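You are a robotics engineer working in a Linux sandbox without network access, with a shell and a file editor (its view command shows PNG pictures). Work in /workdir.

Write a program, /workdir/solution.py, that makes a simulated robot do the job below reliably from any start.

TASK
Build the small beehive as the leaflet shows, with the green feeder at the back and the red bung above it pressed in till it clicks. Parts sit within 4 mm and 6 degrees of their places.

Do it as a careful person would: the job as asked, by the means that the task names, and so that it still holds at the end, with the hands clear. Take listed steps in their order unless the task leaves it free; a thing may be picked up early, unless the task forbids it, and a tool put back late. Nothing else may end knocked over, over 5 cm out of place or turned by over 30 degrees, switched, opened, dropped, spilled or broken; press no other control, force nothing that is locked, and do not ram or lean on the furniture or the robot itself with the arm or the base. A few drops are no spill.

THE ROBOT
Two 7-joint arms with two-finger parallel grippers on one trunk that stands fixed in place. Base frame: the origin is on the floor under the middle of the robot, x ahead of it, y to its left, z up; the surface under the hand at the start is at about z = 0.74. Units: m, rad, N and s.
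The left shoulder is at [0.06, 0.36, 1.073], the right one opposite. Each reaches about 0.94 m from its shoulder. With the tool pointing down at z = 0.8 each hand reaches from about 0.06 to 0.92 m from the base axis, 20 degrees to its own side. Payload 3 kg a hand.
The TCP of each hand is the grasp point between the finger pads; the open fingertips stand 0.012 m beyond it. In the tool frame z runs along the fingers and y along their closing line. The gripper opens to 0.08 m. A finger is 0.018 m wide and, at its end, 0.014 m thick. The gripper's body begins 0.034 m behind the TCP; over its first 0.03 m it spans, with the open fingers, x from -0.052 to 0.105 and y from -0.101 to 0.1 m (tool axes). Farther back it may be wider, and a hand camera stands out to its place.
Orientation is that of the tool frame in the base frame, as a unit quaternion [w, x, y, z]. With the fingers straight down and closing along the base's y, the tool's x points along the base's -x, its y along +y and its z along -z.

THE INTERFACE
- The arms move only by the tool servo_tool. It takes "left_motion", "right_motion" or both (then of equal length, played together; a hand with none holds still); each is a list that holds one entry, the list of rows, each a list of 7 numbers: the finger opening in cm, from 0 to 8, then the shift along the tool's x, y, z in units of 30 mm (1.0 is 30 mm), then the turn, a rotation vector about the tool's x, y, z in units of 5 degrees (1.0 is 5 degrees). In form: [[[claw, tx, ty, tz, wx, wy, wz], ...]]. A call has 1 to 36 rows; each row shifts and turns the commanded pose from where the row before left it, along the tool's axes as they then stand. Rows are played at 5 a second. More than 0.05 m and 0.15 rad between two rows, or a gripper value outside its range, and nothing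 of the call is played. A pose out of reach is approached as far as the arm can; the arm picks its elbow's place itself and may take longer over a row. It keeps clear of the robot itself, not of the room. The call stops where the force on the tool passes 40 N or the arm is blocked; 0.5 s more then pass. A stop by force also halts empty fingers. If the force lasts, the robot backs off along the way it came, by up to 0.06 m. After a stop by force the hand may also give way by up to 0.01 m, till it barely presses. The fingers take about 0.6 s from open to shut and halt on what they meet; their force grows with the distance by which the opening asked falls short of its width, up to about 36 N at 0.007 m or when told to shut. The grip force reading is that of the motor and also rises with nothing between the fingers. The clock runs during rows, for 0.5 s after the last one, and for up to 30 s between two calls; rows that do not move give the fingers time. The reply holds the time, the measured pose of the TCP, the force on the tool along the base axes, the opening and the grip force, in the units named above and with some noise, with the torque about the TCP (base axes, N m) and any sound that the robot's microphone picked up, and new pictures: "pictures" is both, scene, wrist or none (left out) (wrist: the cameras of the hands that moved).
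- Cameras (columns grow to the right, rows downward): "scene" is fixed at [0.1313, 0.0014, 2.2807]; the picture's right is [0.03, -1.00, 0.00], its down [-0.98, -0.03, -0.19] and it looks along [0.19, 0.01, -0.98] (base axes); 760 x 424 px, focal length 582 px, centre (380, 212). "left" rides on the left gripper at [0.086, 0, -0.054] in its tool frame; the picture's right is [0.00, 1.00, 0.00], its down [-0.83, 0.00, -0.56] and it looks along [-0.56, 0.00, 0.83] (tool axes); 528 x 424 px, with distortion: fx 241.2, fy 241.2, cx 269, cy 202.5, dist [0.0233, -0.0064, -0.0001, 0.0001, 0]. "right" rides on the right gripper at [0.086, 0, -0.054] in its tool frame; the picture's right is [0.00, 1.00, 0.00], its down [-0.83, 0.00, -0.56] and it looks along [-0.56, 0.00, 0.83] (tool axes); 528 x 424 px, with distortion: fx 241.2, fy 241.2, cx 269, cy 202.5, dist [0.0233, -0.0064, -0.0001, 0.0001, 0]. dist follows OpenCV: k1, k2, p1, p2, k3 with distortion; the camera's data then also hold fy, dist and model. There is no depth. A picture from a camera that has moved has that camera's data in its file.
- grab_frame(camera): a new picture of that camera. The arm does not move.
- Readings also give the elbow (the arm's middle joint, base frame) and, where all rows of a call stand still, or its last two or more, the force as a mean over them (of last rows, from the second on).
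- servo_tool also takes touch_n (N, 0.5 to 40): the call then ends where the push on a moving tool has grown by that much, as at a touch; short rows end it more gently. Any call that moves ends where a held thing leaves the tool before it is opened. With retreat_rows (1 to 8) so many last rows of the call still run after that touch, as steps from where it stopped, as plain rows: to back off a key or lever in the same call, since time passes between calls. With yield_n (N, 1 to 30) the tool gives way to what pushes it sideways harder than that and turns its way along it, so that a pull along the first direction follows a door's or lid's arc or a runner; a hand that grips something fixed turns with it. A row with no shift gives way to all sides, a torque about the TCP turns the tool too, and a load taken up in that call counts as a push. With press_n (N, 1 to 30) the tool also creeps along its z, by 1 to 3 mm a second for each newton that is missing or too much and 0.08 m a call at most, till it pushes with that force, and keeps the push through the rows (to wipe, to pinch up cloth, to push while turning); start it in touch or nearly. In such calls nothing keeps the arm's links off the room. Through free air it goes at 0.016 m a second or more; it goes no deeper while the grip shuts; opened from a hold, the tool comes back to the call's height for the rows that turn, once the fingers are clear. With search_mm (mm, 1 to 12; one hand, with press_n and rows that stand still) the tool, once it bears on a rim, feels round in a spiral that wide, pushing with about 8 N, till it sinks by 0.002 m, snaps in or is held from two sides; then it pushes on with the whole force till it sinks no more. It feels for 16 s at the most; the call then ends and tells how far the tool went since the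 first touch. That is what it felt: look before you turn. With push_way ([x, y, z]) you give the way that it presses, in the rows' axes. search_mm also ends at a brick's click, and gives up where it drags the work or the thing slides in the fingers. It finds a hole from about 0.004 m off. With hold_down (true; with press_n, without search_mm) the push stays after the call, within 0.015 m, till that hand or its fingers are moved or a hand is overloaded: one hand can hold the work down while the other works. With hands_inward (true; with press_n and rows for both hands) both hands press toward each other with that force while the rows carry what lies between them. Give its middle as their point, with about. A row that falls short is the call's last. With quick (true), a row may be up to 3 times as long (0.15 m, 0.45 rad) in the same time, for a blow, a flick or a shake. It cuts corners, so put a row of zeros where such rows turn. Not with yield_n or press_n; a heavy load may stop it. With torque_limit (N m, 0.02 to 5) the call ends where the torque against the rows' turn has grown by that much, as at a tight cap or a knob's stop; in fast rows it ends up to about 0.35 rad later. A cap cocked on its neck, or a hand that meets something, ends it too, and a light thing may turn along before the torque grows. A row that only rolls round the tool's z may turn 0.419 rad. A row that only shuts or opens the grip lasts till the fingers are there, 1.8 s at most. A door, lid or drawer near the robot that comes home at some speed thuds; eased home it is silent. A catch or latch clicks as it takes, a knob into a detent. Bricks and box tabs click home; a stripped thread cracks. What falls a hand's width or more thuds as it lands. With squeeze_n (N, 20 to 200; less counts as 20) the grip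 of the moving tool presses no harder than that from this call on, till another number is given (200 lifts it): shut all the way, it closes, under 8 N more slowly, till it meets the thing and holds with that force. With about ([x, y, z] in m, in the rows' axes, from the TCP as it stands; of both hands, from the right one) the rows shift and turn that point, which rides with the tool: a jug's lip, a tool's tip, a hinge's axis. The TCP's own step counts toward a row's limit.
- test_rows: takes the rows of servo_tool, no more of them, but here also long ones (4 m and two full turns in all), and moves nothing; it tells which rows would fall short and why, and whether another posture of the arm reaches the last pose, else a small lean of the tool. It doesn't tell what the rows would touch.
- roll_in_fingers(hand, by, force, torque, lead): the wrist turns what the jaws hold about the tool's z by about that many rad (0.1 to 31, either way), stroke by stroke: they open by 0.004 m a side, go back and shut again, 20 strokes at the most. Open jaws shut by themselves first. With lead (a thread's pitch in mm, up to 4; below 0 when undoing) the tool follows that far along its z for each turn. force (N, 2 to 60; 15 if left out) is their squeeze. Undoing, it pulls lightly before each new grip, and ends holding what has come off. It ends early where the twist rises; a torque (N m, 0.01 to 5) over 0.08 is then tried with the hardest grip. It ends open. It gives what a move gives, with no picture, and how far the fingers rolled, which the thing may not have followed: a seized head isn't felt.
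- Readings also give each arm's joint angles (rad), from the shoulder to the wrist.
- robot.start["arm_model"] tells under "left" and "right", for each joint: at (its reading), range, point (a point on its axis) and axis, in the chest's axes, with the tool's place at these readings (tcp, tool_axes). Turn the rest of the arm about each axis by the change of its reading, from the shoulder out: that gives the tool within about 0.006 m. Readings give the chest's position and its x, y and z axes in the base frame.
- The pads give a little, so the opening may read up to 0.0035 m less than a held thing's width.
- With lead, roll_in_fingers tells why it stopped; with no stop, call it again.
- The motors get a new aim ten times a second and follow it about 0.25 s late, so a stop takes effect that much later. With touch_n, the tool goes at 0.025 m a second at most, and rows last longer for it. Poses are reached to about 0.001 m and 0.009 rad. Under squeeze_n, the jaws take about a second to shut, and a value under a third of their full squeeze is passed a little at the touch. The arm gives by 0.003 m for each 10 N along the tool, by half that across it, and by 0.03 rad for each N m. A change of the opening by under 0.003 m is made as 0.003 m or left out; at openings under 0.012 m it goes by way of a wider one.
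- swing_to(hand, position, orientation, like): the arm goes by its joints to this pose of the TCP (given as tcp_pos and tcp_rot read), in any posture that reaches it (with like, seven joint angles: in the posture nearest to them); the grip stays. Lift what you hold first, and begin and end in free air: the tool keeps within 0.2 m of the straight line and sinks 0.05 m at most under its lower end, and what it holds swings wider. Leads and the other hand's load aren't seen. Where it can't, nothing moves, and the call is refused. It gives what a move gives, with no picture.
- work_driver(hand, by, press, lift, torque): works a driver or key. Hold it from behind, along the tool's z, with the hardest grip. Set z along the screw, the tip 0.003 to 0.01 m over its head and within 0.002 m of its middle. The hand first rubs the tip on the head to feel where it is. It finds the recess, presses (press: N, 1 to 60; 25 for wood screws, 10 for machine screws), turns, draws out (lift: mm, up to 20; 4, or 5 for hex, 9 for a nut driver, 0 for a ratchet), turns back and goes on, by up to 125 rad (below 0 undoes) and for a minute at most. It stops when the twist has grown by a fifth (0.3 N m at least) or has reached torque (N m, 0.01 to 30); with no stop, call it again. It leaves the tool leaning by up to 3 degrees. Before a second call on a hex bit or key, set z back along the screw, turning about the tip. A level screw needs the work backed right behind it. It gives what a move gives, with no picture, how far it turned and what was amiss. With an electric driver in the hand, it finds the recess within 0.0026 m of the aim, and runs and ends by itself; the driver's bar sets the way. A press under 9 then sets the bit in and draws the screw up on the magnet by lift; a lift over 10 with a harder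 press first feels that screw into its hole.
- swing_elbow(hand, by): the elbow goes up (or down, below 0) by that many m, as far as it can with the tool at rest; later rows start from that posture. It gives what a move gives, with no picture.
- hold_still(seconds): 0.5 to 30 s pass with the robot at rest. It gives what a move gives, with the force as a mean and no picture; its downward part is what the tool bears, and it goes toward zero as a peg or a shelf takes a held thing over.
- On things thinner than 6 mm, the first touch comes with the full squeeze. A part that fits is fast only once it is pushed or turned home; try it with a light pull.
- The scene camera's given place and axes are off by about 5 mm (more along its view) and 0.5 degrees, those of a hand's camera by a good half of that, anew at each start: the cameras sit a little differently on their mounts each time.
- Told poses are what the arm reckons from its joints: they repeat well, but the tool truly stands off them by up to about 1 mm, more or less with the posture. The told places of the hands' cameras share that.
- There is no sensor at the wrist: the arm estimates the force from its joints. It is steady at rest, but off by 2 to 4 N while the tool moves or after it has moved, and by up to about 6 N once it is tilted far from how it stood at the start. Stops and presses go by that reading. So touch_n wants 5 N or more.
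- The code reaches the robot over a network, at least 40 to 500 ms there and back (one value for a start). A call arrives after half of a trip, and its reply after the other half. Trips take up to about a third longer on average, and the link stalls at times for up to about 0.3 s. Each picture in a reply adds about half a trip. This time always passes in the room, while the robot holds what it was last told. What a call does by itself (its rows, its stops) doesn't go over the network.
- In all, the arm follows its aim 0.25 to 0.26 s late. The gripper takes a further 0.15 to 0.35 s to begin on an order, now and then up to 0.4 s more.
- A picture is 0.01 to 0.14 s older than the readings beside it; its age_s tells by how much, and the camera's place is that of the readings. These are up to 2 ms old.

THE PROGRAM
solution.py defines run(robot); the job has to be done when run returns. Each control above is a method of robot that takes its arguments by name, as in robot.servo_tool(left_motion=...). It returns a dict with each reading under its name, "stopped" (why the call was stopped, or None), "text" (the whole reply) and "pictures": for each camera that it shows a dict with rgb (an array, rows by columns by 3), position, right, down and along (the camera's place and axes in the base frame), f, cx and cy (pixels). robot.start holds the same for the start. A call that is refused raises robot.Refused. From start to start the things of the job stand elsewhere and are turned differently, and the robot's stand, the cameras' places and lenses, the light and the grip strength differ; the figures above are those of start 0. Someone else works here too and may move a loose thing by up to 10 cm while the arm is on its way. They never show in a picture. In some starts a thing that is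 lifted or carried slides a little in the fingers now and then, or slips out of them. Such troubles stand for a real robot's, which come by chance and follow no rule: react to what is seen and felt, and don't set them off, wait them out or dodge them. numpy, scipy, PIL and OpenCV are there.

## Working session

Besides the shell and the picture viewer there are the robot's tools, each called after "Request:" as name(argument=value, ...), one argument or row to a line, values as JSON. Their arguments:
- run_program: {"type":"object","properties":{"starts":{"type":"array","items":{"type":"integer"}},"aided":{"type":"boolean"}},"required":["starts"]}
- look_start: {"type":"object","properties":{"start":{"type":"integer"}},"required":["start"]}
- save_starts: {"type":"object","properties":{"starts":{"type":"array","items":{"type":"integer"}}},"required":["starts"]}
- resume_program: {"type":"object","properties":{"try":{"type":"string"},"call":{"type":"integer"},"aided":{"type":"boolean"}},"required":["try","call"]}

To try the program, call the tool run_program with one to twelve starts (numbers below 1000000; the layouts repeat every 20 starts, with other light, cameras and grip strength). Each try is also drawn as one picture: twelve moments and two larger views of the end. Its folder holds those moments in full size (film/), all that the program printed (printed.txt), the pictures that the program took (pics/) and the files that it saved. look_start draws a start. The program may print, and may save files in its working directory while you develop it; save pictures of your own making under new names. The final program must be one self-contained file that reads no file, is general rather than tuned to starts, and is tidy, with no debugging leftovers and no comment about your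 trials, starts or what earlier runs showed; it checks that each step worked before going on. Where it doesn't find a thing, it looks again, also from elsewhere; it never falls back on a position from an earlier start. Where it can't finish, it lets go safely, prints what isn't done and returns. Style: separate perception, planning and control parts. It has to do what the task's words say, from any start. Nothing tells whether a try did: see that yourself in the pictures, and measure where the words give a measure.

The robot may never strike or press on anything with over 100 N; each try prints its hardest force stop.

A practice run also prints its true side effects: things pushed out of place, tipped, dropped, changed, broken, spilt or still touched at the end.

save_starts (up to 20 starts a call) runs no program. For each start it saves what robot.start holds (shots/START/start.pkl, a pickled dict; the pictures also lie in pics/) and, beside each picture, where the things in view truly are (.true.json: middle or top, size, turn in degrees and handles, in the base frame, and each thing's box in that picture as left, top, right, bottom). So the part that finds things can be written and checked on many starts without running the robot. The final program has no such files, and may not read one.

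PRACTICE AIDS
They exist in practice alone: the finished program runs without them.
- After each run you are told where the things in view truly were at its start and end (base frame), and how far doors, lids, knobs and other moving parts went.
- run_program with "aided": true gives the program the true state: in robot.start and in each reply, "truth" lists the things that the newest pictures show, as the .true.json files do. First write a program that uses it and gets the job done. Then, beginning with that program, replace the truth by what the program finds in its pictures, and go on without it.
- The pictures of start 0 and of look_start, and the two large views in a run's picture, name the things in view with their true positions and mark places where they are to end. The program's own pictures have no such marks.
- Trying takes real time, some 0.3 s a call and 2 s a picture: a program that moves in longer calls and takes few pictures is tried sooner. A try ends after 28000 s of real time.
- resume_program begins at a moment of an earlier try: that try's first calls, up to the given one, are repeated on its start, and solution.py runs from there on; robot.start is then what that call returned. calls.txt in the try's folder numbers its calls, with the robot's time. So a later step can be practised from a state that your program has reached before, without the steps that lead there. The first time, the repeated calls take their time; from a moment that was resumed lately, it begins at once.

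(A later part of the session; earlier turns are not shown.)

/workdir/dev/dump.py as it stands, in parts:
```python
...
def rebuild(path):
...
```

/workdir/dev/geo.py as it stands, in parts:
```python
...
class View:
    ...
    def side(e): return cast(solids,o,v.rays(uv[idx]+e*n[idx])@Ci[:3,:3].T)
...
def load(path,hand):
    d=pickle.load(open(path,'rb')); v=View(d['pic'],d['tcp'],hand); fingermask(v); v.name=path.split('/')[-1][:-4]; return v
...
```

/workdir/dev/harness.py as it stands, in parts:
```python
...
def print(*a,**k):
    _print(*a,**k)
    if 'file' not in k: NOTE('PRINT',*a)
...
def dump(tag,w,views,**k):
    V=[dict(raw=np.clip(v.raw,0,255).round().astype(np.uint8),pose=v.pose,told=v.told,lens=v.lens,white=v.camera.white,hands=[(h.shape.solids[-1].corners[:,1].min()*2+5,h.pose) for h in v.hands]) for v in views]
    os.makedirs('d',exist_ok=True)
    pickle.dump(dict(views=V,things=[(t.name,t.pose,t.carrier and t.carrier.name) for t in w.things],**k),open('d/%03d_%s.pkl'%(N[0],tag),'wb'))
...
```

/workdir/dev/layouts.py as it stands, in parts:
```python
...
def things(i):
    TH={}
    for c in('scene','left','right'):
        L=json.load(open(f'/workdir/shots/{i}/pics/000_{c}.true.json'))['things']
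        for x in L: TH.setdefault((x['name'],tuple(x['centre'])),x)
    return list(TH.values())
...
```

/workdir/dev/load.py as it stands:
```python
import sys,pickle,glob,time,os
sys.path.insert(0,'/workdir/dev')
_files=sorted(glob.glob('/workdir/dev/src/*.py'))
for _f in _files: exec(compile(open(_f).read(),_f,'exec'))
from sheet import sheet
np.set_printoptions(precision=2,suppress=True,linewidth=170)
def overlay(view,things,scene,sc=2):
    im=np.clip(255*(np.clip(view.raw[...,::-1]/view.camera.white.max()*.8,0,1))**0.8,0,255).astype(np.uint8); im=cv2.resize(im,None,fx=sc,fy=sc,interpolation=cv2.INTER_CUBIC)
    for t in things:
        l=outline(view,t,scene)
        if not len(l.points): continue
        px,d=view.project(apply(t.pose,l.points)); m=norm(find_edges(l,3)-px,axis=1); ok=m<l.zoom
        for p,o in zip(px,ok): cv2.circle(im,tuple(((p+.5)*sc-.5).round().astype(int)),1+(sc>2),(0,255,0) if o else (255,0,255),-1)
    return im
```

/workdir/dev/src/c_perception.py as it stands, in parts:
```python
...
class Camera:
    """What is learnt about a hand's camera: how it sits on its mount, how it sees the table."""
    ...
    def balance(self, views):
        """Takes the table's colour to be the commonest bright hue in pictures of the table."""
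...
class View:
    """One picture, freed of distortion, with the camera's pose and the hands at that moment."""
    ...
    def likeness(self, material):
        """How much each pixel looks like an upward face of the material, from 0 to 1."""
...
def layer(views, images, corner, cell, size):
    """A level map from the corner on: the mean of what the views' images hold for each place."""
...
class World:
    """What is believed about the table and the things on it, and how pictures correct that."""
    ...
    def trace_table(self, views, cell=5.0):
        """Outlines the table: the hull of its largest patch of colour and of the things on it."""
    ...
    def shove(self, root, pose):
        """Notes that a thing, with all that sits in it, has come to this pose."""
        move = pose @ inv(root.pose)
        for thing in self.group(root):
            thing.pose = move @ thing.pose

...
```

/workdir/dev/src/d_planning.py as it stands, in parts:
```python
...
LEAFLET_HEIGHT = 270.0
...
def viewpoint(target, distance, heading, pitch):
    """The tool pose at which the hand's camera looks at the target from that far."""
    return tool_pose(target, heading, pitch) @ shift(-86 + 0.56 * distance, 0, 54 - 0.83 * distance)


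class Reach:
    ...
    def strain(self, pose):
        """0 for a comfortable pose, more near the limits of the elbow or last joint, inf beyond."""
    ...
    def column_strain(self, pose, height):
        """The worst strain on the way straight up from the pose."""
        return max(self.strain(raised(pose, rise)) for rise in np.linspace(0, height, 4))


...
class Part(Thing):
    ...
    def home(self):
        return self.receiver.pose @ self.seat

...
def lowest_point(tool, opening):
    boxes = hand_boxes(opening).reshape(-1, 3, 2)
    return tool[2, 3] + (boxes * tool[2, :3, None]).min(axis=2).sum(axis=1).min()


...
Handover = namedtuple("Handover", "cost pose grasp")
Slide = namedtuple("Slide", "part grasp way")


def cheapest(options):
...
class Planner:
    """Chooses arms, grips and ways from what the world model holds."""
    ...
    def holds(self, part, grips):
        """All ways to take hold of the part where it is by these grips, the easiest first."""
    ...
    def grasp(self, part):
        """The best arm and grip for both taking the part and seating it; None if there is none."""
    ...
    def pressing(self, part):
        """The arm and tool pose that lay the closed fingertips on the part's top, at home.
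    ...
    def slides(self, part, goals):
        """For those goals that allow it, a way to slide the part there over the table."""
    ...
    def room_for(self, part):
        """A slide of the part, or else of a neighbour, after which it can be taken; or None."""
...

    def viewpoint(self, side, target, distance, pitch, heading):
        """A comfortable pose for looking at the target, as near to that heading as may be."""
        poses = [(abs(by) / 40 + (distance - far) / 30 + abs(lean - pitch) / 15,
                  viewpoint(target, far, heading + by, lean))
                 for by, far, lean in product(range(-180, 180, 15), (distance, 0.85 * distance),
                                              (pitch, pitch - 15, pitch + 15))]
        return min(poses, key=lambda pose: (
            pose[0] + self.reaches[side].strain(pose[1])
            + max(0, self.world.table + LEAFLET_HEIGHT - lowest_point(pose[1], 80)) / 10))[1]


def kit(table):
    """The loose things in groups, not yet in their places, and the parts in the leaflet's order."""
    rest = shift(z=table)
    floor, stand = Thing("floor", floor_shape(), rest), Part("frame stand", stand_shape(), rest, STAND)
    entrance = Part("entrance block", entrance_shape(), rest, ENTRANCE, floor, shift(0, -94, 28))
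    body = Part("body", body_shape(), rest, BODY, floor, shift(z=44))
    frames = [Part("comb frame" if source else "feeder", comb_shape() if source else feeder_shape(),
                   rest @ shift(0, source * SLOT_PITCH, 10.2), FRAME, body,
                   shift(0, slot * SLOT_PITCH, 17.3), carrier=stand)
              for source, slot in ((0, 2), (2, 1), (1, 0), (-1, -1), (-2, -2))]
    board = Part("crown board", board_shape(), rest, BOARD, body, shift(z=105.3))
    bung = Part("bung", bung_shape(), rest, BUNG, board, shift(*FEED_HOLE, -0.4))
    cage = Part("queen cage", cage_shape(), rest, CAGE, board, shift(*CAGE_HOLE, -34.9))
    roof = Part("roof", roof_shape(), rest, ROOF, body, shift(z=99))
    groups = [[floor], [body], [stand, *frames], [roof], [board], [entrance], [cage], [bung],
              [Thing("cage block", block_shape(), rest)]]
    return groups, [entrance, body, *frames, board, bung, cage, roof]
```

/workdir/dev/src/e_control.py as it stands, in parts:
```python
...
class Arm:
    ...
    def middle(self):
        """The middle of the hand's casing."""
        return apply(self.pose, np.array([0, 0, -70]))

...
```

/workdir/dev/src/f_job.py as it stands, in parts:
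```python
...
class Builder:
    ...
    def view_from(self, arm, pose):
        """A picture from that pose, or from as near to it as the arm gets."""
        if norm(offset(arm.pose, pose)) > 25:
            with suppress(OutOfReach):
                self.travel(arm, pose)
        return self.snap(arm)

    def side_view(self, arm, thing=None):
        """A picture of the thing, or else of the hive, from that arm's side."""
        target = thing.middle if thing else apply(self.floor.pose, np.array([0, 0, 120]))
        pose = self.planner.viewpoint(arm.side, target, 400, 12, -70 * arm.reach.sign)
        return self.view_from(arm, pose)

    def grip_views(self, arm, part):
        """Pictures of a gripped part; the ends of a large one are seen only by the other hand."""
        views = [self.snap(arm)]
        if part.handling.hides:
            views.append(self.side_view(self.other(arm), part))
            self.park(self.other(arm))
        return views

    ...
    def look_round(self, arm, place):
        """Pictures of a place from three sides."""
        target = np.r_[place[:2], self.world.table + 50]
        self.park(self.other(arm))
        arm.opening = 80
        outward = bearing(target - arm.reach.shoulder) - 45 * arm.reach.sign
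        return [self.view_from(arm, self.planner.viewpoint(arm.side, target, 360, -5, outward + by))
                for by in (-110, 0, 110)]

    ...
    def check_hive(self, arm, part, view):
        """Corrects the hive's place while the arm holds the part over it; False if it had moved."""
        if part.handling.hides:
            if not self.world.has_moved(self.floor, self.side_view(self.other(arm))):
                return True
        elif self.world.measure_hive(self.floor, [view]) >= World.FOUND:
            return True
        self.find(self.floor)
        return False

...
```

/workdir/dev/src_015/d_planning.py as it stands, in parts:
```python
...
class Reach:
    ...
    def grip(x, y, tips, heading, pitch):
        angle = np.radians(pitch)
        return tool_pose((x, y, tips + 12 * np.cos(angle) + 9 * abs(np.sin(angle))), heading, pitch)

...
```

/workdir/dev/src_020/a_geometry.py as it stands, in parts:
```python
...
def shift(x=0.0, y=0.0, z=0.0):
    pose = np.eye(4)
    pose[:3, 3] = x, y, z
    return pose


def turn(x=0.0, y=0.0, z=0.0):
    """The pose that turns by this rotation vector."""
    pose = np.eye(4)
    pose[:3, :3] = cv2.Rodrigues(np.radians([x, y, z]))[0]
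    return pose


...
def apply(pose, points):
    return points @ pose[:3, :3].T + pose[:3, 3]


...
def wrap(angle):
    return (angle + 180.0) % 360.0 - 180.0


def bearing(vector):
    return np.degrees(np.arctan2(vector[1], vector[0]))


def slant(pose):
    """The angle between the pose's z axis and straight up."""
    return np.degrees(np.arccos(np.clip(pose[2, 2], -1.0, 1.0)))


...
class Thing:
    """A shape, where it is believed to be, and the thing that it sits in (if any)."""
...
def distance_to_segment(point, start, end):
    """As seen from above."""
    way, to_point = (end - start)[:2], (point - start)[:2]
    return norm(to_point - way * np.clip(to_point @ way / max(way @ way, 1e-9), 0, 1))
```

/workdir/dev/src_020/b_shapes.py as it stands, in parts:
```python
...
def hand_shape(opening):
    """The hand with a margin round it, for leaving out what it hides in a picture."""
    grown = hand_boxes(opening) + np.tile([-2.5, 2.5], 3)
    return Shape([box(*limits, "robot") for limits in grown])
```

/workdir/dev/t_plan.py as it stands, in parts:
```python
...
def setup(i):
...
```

```bash
cd /workdir/dev; mv resume.py resume_bung.py; python - <<'E'
p='src/d_planning.py'; s=open(p).read()
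old=s[s.index('    def viewpoint(self'):s.index('def kit(')]
s=s.replace(old,'''    def viewpoint(self, side, target, distance, pitch, heading, other_arm):
        """A comfortable pose for looking at the target, as near to that heading as may be.

        It keeps above the leaflet and away from the other arm, given as (shoulder, hand).
        """
        def option(by, far, lean):
            pose = viewpoint(target, far * distance, heading + by, pitch + lean)
            too_low = self.world.table + LEAFLET_HEIGHT - lowest_point(pose, 80)
            too_near = 230 - distance_to_segment(apply(pose, np.array([0, 0, -140])), *other_arm)
            return Option(abs(by) / 40 + abs(far - 1) * 10 + abs(lean) / 15
                          + self.reaches[side].strain(pose)
                          + max(0, too_low) / 10 + max(0, too_near) / 10, pose)

        choices = product(range(-180, 180, 15), (1, 0.85, 1.15), (0, -15, 15))
        return min((option(*choice) for choice in choices), key=lambda each: each.cost).pose


''')
s=s.replace('''Slide = namedtuple("Slide", "part grasp way")
''','''Slide = namedtuple("Slide", "part grasp way")
Option = namedtuple("Option", "cost pose")
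''')
open(p,'w').write(s)
p='src/f_job.py'; s=open(p).read()
old=s[s.index('    def side_view('):s.index('    def grip_views')]
s=s.replace(old,'''    def view_of(self, arm, target, distance, pitch, heading):
        """A picture of the target from a comfortable pose."""
        other = self.other(arm)
        return self.view_from(arm, self.planner.viewpoint(
            arm.side, target, distance, pitch, heading, (other.reach.shoulder, other.middle)))

    def side_view(self, arm, thing):
        """A picture of the thing, and what stands on it, from that arm's side."""
        target = np.r_[thing.middle[:2], self.world.table + 120]
        return self.view_of(arm, target, 400, 12, -70 * arm.reach.sign)

''')
s=s.replace('''        return [self.view_from(arm, self.planner.viewpoint(arm.side, target, 360, -5, outward + by))
                for by in (-110, 0, 110)]''','''        return [self.view_of(arm, target, 360, -5, outward + by) for by in (-110, 0, 110)]''')
s=s.replace('self.side_view(self.other(arm))','self.side_view(self.other(arm), self.floor)')
open(p,'w').write(s)
E
cat t_plan.py | head -30
```

```text
from load import *
from layouts import things
MAP={'floor':'hive floor','body':'hive body','roof':'hive roof','bung':'feed bung'}
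def setup(i):
    st=pickle.load(open(f'/workdir/shots/{i}/start.pkl','rb')); R={s:Reach(s,st) for s in('left','right')}
    T={x['name']:x for x in things(i)}; groups,parts=kit(740); w=World()
    for g in groups:
        if g[0].name=='queen cage' and 'queen cage' not in T: T['queen cage']=dict(centre=[.5,-.45],yaw=0)
        x=T[MAP.get(g[0].name,g[0].name)]; M=shift(*1000*np.array(x['centre'][:2]))@turn(z=x['yaw'])@shift(*-g[0].shape.middle[:2])
        for t in g: t.pose=M@t.pose
        w.things+=g
    return R,w,parts,groups[0][0]
if __name__=='__main__':
  for i in map(int,sys.argv[1:]) if sys.argv[1:] else range(20):
    R,w,parts,floor=setup(i); out=[]; t0=time.time(); P=Planner(R,w); cb=w.things[-1].middle
    w.table_outline=np.array([(cb[0]-160,cb[1]-130),(cb[0]+550,cb[1]-130),(cb[0]+550,cb[1]+950),(cb[0]-160,cb[1]+950)],np.float32)
    for p in parts:
        g=P.grasp(p)
        if not g:
            sl=P.room_for(p); out.append('[%s]'%(sl and '%s %s'%(sl.part.name[-5:],offset(sl.part.pose,sl.way[-1])[[0,1,5]].round())))
            if sl: w.shove(sl.part,sl.way[-1]); g=P.grasp(p)
        out.append('NONE' if not g else '%s%.1f'%(g.side[0],g.cost)+('p%d'%round(180-slant(g.grip.pose)) if slant(g.grip.pose)<179 else '')+('(%d,%d)'%tuple(g.grip.pose[:2,3]) if norm(g.grip.pose[:2,3])>1 else ''))
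        p.pose=p.home; p.carrier=floor
    print(i,' '.join(out),'%.1fs'%(time.time()-t0))
```

```bash
cd /workdir/dev; cat > t_view.py <<'E'
import sys; __name__='x'
exec(open('/workdir/dev/t_plan.py').read())
for i in range(20):
    R,w,parts,floor=setup(i); P=Planner(R,w); out=[]
    for p in parts:
        g=P.grasp(p)
        if g and p.handling.hides:
            o='left' if g.side=='right' else 'right'
            for thing,tool in ((p,p.pose@g.grip.pose),(floor,p.home@g.grip.pose)):
                mid=apply(tool,np.array([0,0,-70])); tg=np.r_[thing.middle[:2],860]
                v=P.viewpoint(o,tg,400,12,-70*R[o].sign,(R[g.side].shoulder,mid))
                out.append('%s%3d/%.1f/%2d'%(o[0],distance_to_segment(apply(v,np.array([0,0,-140])),R[g.side].shoulder,mid),R[o].strain(v),180-slant(v)))
        p.pose=p.home; p.carrier=floor
    side,tool=P.pressing(parts[-3])
    print('%2d'%i,' '.join(out),'press',side[0],round(180-slant(tool)),'%.1f'%R[side].column_strain(tool,130))
E
python t_view.py
```

```text
 0 r263/0.9/11 r245/0.0/27 r221/0.0/11 r309/0.0/27 r221/0.0/11 r309/0.0/27 press l 0 0.0
 1 r349/0.6/27 r246/0.0/27 r298/0.1/27 r220/0.0/11 r221/0.0/11 r307/0.0/27 press l 0 0.0
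 2 r281/0.4/27 r230/0.0/11 r221/0.0/11 r227/0.0/11 r221/0.0/11 r227/0.0/11 press l 0 0.0
 3 r273/0.6/11 r288/0.0/11 l221/0.1/11 l228/0.0/11 l221/0.1/11 l228/0.0/11 press l 0 0.0
 4 r275/0.2/11 r288/0.0/11 r221/0.1/11 r228/0.0/11 l312/0.0/27 l227/0.0/11 press l 0 0.0
 5 r345/0.7/27 r267/0.0/27 r221/0.0/11 r230/0.0/11 r235/0.0/11 r236/0.0/11 press l 0 0.0
 6 r271/0.0/27 r288/0.0/11 l221/0.1/11 l228/0.0/11 l308/0.1/27 l228/0.0/11 press l 0 0.0
 7 r233/0.0/11 r263/0.0/27 l312/0.0/27 l227/0.0/11 l306/0.2/27 l227/0.0/11 press r 0 0.0
 8 r247/1.3/11 r288/0.0/11 r251/0.0/11 r222/0.0/11 r221/0.0/11 r228/0.0/11 press l 0 0.0
 9 r256/1.0/27 r287/0.0/11 r221/0.0/11 r228/0.0/11 r221/0.0/11 r228/0.0/11 press l 0 0.0
10 r292/1.0/27 r257/0.0/27 r221/0.0/11 r226/0.1/11 r221/0.0/11 r226/0.1/11 press l 0 0.0
11 r273/0.6/11 r255/0.0/27 l221/0.1/11 l230/0.0/11 l221/0.0/11 l230/0.0/11 press l 0 0.0
12 r239/0.8/27 r239/0.0/11 r221/0.0/11 r307/0.0/27 l235/0.0/11 l220/0.0/11 press l 0 0.0
13 r288/1.2/27 r283/0.1/11 r221/0.0/11 r225/0.1/11 r221/0.0/11 r225/0.1/11 press l 0 0.0
14 r283/0.9/27 r256/0.0/27 r221/0.0/11 r226/0.1/11 l221/0.0/11 l229/0.1/11 press l 0 0.0
15 r232/0.2/11 r283/0.0/11 l312/0.0/27 l304/0.0/27 l307/0.2/27 l304/0.0/27 press l 0 0.0
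16 r358/0.3/27 r260/0.0/27 l221/0.1/11 l228/0.0/11 l308/0.0/27 l228/0.0/11 press r 8 0.3
17 r347/0.9/27 r279/0.0/11 r221/0.0/11 r307/0.0/27 l299/0.0/27 l220/0.0/11 press l 0 0.0
18 r292/0.4/27 r278/0.0/11 l221/0.0/11 l307/0.1/27 l300/0.4/27 l307/0.1/27 press l 0 0.0
19 r299/0.4/27 r261/0.0/27 l221/0.0/11 l228/0.0/11 l221/0.0/11 l228/0.0/11 press l 0 0.0
```

```bash
cd /workdir/dev; python - <<'E'
p='src/d_planning.py'; s=open(p).read()
s=s.replace('''            too_near = 230 - distance_to_segment(apply(pose, np.array([0, 0, -140])), *other_arm)
''','''            too_near = distance / 2 - distance_to_segment((pose @ shift(z=-140))[:3, 3], *other_arm)
''')
s=s.replace('''        It keeps above the leaflet and away from the other arm, given as (shoulder, hand).''','''        It keeps above the leaflet, and half the distance from the other arm (shoulder, hand).''')
s=s.replace("(1, 0.85, 1.15)","(1, 0.85)")
open(p,'w').write(s)
p='src/f_job.py'; s=open(p).read()
s=s.replace('''    def side_view(self, arm, thing):''','''    def side_view(self, arm, thing, distance=400):''')
s=s.replace("self.view_of(arm, target, 400, 12,","self.view_of(arm, target, distance, 12,")
s=s.replace("self.side_view(self.other(arm), part))","self.side_view(self.other(arm), part, distance=500))")
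open(p,'w').write(s)
E
sed -i 's/P.viewpoint(o,tg,400,/P.viewpoint(o,tg,400 if thing is floor else 500,/' t_view.py; python t_view.py
```

```text
 0 r328/0.6/11 r245/0.0/27 r293/0.0/11 r218/0.0/11 r293/0.1/11 r218/0.0/11 press l 0 0.0
 1 r332/0.5/11 r246/0.0/27 r279/0.1/11 r220/0.0/11 r293/0.1/11 r216/0.0/11 press l 0 0.0
 2 r396/0.0/27 r211/0.0/11 r293/0.0/11 r227/0.0/11 r293/0.0/11 r227/0.0/11 press l 0 0.0
 3 r341/0.2/11 r288/0.0/11 l293/0.1/11 l228/0.0/11 l293/0.0/11 l228/0.0/11 press l 0 0.0
 4 r346/0.0/11 r288/0.0/11 r293/0.1/11 r228/0.0/11 l293/0.0/11 l227/0.0/11 press l 0 0.0
 5 r424/0.2/27 r267/0.0/27 r293/0.0/11 r230/0.0/11 r307/0.1/11 r236/0.0/11 press l 0 0.0
 6 r253/0.0/11 r288/0.0/11 l293/0.0/11 l228/0.0/11 l289/0.0/11 l228/0.0/11 press l 0 0.0
 7 r303/0.0/11 r263/0.0/27 l293/0.1/11 l227/0.0/11 l287/0.2/11 l227/0.0/11 press r 0 0.0
 8 r313/0.6/11 r288/0.0/11 r279/0.0/11 r222/0.0/11 r293/0.1/11 r228/0.0/11 press l 0 0.0
 9 r337/0.6/27 r287/0.0/11 r293/0.0/11 r228/0.0/11 r293/0.1/11 r228/0.0/11 press l 0 0.0
10 r370/0.6/27 r257/0.0/27 r293/0.0/11 r226/0.1/11 r293/0.0/11 r226/0.1/11 press l 0 0.0
11 r340/0.2/11 r255/0.0/27 l293/0.0/11 l230/0.0/11 l293/0.0/11 l230/0.0/11 press l 0 0.0
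12 r357/0.2/27 r211/0.0/11 r293/0.1/11 r216/0.0/11 l307/0.0/11 l220/0.0/11 press l 0 0.0
13 r363/0.8/27 r283/0.1/11 r293/0.0/11 r225/0.1/11 r293/0.0/11 r225/0.1/11 press l 0 0.0
14 r266/0.8/11 r256/0.0/27 r293/0.0/11 r226/0.1/11 l293/0.0/11 l229/0.1/11 press l 0 0.0
15 r304/0.0/11 r283/0.0/11 l293/0.0/11 l214/0.0/11 l288/0.1/11 l214/0.0/11 press l 0 0.0
16 r306/0.4/11 r260/0.0/27 l293/0.0/11 l228/0.0/11 l289/0.0/11 l228/0.0/11 press r 8 0.3
17 r427/0.2/27 r279/0.0/11 r293/0.0/11 r216/0.0/11 l280/0.0/11 l220/0.0/11 press l 0 0.0
18 r377/0.0/27 r278/0.0/11 l293/0.0/11 l216/0.0/11 l282/0.7/11 l216/0.0/11 press l 0 0.0
19 r281/0.3/11 r261/0.0/27 l293/0.0/11 l228/0.0/11 l293/0.0/11 l228/0.0/11 press l 0 0.0
```

```bash
cd /workdir/dev; cat > t_gaps.py <<'E'
import sys; __name__='x'
exec(open('/workdir/dev/t_plan.py').read())
import collections
def foot(t):
    return cv2.convexHull(apply(t.pose,t.shape.corners)[:,:2].astype(np.float32)).reshape(-1,2)
def gap(a,b):
    A,Bb=foot(a),foot(b)
    if cv2.intersectConvexConvex(A,Bb)[0]>0: return -1
    return min(min(-cv2.pointPolygonTest(Q,tuple(map(float,p)),True) for p in P) for P,Q in((A,Bb),(Bb,A)))
if len(sys.argv)==1:
  D=collections.defaultdict(list)
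  for i in range(20):
    R,w,parts,floor=setup(i); roots=[t for t in w.things if not t.carrier]; cb=w.things[-1].middle
    for t in roots:
        g,o=min(((gap(t,o),o.name) for o in roots if o is not t)); D[t.name].append((*t.middle[:2],*(t.middle-floor.middle)[:2],g,wrap(2*bearing(t.pose[:2,0]))/2))
  for k,v in D.items(): v=np.array(v); print('%-15s'%k,*['%5.0f..%4.0f'%(a,b) for a,b in zip(v.min(0),v.max(0))],np.sort(v[:,4])[:6].round())
E
python t_gaps.py
```

```text
floor             437.. 703    -2.. 206     0..   0     0..   0    16..  57   -90..  89 [16. 18. 18. 19. 20. 22.]
body              623.. 881   126.. 468    -7.. 279   121.. 262    24..  89   -86..  87 [24. 28. 30. 31. 32. 36.]
frame stand       357.. 568   201.. 426  -279.. -30   132.. 277    18..  99   -20..  11 [18. 26. 27. 27. 31. 31.]
roof              532.. 756  -309.. -20   -88.. 175  -366..-218    16..  56   -88..  81 [16. 18. 19. 20. 20. 21.]
crown board       322.. 551  -233..  14  -314.. -62  -237..-125    16..  39   -10..   8 [16. 17. 20. 21. 22. 22.]
entrance block    366.. 737   379.. 617  -197.. 196   327.. 469    26.. 118   -78..  84 [26. 31. 31. 39. 46. 49.]
queen cage        284.. 686  -450..  48  -314..  95  -589..  34    -1.. 168   -88..  81 [-1. 20. 29. 29. 30. 35.]
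bung              304.. 530  -447..-173  -316.. -57  -493..-346    25..  65   -71..  87 [25. 29. 29. 33. 33. 34.]
cage block        370.. 570  -375..-175  -233..   9  -416..-354    -1..  49   -90.. -75 [-1. 16. 17. 20. 21. 23.]
```

```bash
cd /workdir/dev; cat > t_random.py <<'E'
exec(open('/workdir/dev/t_gaps.py').read())
L=[]
for i in range(20):
    R,w,parts,floor=setup(i); cb=w.things[-1].middle*(1,1,0); L.append((cb,{t.name:(t.middle-cb,bearing(t.pose[:2,0])) for t in w.things if not t.carrier}))
def randomised(seed):
    rng=np.random.default_rng(seed); R,w,parts,floor=setup(rng.integers(20)); cb=L[rng.integers(20)][0]
    roots=[t for t in w.things if not t.carrier]; roots.sort(key=lambda t:-t.shape.radius-1000*(t.name=='cage block'))
    while True:
        done=[]
        for t in roots:
            for k in range(60):
                p,y=L[rng.integers(19)][1][t.name]; fixed=t.name=='cage block'
                p=p+cb+(0 if fixed else rng.uniform(-25,25,3)); y+=0 if fixed else rng.uniform(-8,8)
                w.shove(t,shift(*p[:2],740)@turn(z=y)@shift(*-t.shape.middle[:2]))
                if all(gap(t,o)>=15 for o in done): done.append(t); break
            else: break
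        else: break
    w.table_outline=np.array([(cb[0]-160,cb[1]-130),(cb[0]+550,cb[1]-130),(cb[0]+550,cb[1]+950),(cb[0]-160,cb[1]+950)],np.float32)
    return R,w,parts,floor
if sys.argv[1]!='lib':
  bad=0; slides=collections.Counter()
  for seed in range(int(sys.argv[1]),int(sys.argv[2])):
    R,w,parts,floor=randomised(seed); P=Planner(R,w); out=[]
    for p in parts:
        for k in range(3):
            if g:=P.grasp(p): break
            sl=P.room_for(p); slides[p.name,sl and sl.part.name]+=1
            if not sl: break
            w.shove(sl.part,sl.way[-1])
        if not g: out.append('%s at %s holds %d'%(p.name,p.middle.round(),len(P.holds(p,p.handling.grips))))
        p.pose=p.home; p.carrier=floor
    side,tool=P.pressing(parts[-3])
    if R[side].column_strain(tool,130)==np.inf: out.append('press')
    if out: bad+=1; print(seed,'floor',floor.middle.round(),round(bearing(floor.pose[:2,0])),out,flush=True)
  print('bad',bad,dict(slides))
E
(timeout 560 python t_random.py 0 60 > /tmp/r1.txt 2>&1 & timeout 560 python t_random.py 60 120 > /tmp/r2.txt 2>&1; wait); cat /tmp/r1.txt /tmp/r2.txt | cut -c1-260
```

```text
4 floor [709.  45. 768.] -90 ['press']
31 floor [812.  77. 768.] 83 ['entrance block at [691. 501. 748.] holds 67', 'comb frame at [566. 224. 793.] holds 86', 'comb frame at [574. 191. 793.] holds 98', 'roof at [ 732. -167.  781.] holds 5']
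41 floor [492. 157. 768.] -97 ['entrance block at [516. 490. 748.] holds 0']
46 floor [792.  84. 768.] 83 ['entrance block at [533. 502. 748.] holds 47', 'comb frame at [460. 279. 793.] holds 94', 'comb frame at [457. 245. 793.] holds 112']
56 floor [797. 199. 768.] 79 ['entrance block at [514. 607. 748.] holds 63', 'comb frame at [493. 317. 793.] holds 80', 'queen cage at [ 633. -341.  768.] holds 98']
bad 5 {('entrance block', 'body'): 6, ('entrance block', 'entrance block'): 3, ('entrance block', 'frame stand'): 6, ('comb frame', 'frame stand'): 5, ('crown board', 'roof'): 1, ('entrance block', None): 4, ('comb frame', None): 5, ('roof', None): 1, ('queen 
72 floor [780.  70. 768.] 80 ['entrance block at [557. 464. 748.] holds 4', 'comb frame at [496. 228. 793.] holds 116']
79 floor [824.  55. 768.] 84 ['entrance block at [537. 471. 748.] holds 80', 'comb frame at [575. 299. 793.] holds 72', 'comb frame at [596. 235. 793.] holds 78', 'comb frame at [607. 202. 793.] holds 82', 'roof at [ 717. -190.  781.] holds 7']
83 floor [749.  79. 768.] 79 ['entrance block at [611. 517. 748.] holds 101', 'comb frame at [472. 228. 793.] holds 118']
92 floor [796. 120. 768.] 96 ['entrance block at [619. 589. 748.] holds 93', 'comb frame at [569. 209. 793.] holds 96']
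bad 4 {('comb frame', 'frame stand'): 10, ('entrance block', 'body'): 3, ('entrance block', 'entrance block'): 5, ('entrance block', None): 4, ('comb frame', None): 6, ('entrance block', 'frame stand'): 5, ('roof', None): 1, ('crown board', 'crown board'): 1, 
```

```bash
cd /workdir; cat dev/slips2.py; python dev/slips2.py runs/01[1-9]* runs/02[01]* 2>&1 | cut -c1-200 | tail -32
```

```text
import sys,pickle,numpy as np
np.set_printoptions(precision=0,suppress=True,linewidth=200)
for run in sys.argv[1:]:
    try: H=pickle.load(open(run+'/hist.pkl','rb'))
    except Exception: continue
    for i,(n,name,r,held) in enumerate(H):
        s=r.get('stopped') or ''
        if 'left the tool' in s:
            side='left' if 'left hand' in s else 'right'; j=i
            while H[j-1][3]: j-=1
            R=[h[2] for h in H[j-2:i+1] if side+'_tcp_pos' in h[2]]; p0=np.array(R[0][side+'_tcp_pos'])
            print(run[5:],n,held and held[0][1],s.split(':')[0][11:18],*['%.1fs%s'%(x['time']-R[0]['time'],(np.array(x[side+'_tcp_pos'])-p0)*1000) for x in R[1:]])
014_start1 103 feeder row 6 ( 0.8s[0. 0. 0.] 2.4s[ 0. -0. 22.]
014_start5 225 crown board row 7 ( 1.1s[0. 0. 0.] 3.3s[ 0. -0. 25.]
015_start1 126 comb frame row 7 ( 2.2s[ 0. -1. 25.] 6.0s[  1.  -0. 167.] 7.9s[138. -89. 167.]
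015_start2 333 bung row 7 ( 1.9s[-0. -1. 25.]
015_start5 74 body row 10  3.0s[ 1.  1. 25.] 5.6s[  1.  -0. 113.]
015_start6 209 comb frame row 7 ( 2.5s[ 1.  0. 26.]
015_start6 379 crown board row 30  2.6s[ 0. -1. 25.] 6.8s[  0.  -1. 180.] 10.2s[ 81. 215. 180.] 11.6s[ 82. 215. 174.] 15.5s[ 82. 213. 161.] 16.9s[ 82. 213. 156.] 18.7s[ 80. 214. 173.] 19.9s[ 81. 213. 
018_start1 222 crown board row 4 ( 2.1s[-0. -0. 25.] 3.4s[ 0.  1. 61.]
018_start2 120 comb frame row 7 ( 2.1s[ 1.  0. 25.]
018_start2 211 comb frame row 7 ( 2.0s[ 0.  0. 25.]
018_start6 179 comb frame row 5 ( 2.7s[ 0. -1. 26.] 4.3s[ 0. -0. 64.]
020_start14 211 comb frame row 7 ( 2.7s[-0.  0. 26.] 4.8s[ 0. -1. 87.]
020_start14 321 crown board row 7 ( 2.8s[-1. -0. 25.]
020_start16 118 body row 4 ( 3.1s[ 1.  1. 25.] 4.4s[ 1.  0. 60.]
020_start2 380 queen cage row 21  2.1s[ 1. -1. 24.] 6.8s[ -1.  -2. 199.] 11.4s[104. -12. 248.]
020_start9 148 comb frame row 14  2.3s[ 0.  0. 25.] 6.3s[ -1.  -1. 178.] 9.4s[113. -15. 184.]
020_start9 245 comb frame row 8 ( 2.2s[ 0. -0. 25.] 4.1s[ 0. -1. 95.]
020_start9 291 comb frame row 6 ( 2.2s[ 0. -0. 25.] 6.2s[ 1. -0. 25.] 9.9s[ -0.   1. 168.] 11.4s[  45. -130.  168.]
021_start109 329 roof row 7 ( 3.1s[-0.  0. 26.]
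021_start113 166 comb frame row 7 ( 2.0s[-1.  0. 25.]
021_start113 370 roof row 10  2.1s[-0. -0. 25.] 4.5s[  0.  -1. 121.]
```

```bash
cd /workdir/dev; cat > t_table.py <<'E'
import sys,json; _a=sys.argv[1:]; __name__='x'
exec(open('/workdir/dev/dump.py').read())
from PIL import Image
def survey_views(run):
    fs=sorted(glob.glob(run+'/pics/*_left.png')+glob.glob(run+'/pics/*_right.png')); fs=[f for f in fs if '/000_' not in f][:12]; cams={'left':Camera(),'right':Camera()}; V=[]
    for f in fs:
        p=json.load(open(f[:-3]+'json')); p['rgb']=np.array(Image.open(f).convert('RGB')); s=f.split('_')[-1][:-4]; v=View(p,cams[s],[])
        mount=shift(86,0,-54); mount[:3,:3]=Rotation.from_matrix(np.array([[0,1,0],[-.83,0,-.56],[-.56,0,.83]]).T).as_matrix()
        v.hands=[Thing('hand',hand_shape(80),v.told@inv(mount))]; V.append(v)
    for c in cams.values(): c.balance([v for v in V if v.camera is c])
    return V
if _a and _a[0]!='lib':
  ims=[]
  for run in _a:
    V=survey_views(run); w,_,_,_=rebuild(sorted(glob.glob(run+'/d/*_loc.pkl'))[0]); w.trace_table(V); A=World.AREA; size=(164,276)
    m=layer(V,[v.likeness('table') for v in V],(*A[:2],740),5.,size); im=cv2.cvtColor((np.clip(m,0,1)*255).astype(np.uint8),cv2.COLOR_GRAY2BGR); im[m>.35,2]=255; im=cv2.resize(im,None,fx=2,fy=2,interpolation=0)
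    px=lambda p:((p-A[:2])/2.5).astype(np.int32)
    cv2.polylines(im,[px(w.table_outline.reshape(-1,2))],True,(0,255,0))
    for t in w.things: cv2.polylines(im,[cv2.convexHull(px(apply(t.pose,t.shape.corners)[:,:2]))],True,(255,128,0))
    for h in pickle.load(open(run+'/hist.pkl','rb')):
        if T:=[t for t in h[2].get('truth') or [] if t['name']=='leaflet']:
            t=T[0]; cv2.polylines(im,[px(cv2.boxPoints((tuple(np.multiply(t['centre'][:2],1000)),tuple(np.multiply(t['size'][:2],1000)),t['yaw'])))],True,(0,255,255)); print(t['size'],t['centre']); break
    ims.append(im[::-1])
  cv2.imwrite('/workdir/v/a.png',np.hstack(ims))
E
python t_table.py ../runs/021_start1{00,07,13,14,16}
```

```text
[0.42, 0.193, 0.265] [0.859, -0.214, 0.873]
[0.42, 0.193, 0.265] [0.872, -0.348, 0.873]
[0.42, 0.193, 0.265] [0.925, -0.141, 0.873]
[0.42, 0.193, 0.265] [0.949, -0.05, 0.873]
[0.42, 0.193, 0.265] [0.972, -0.286, 0.873]
```

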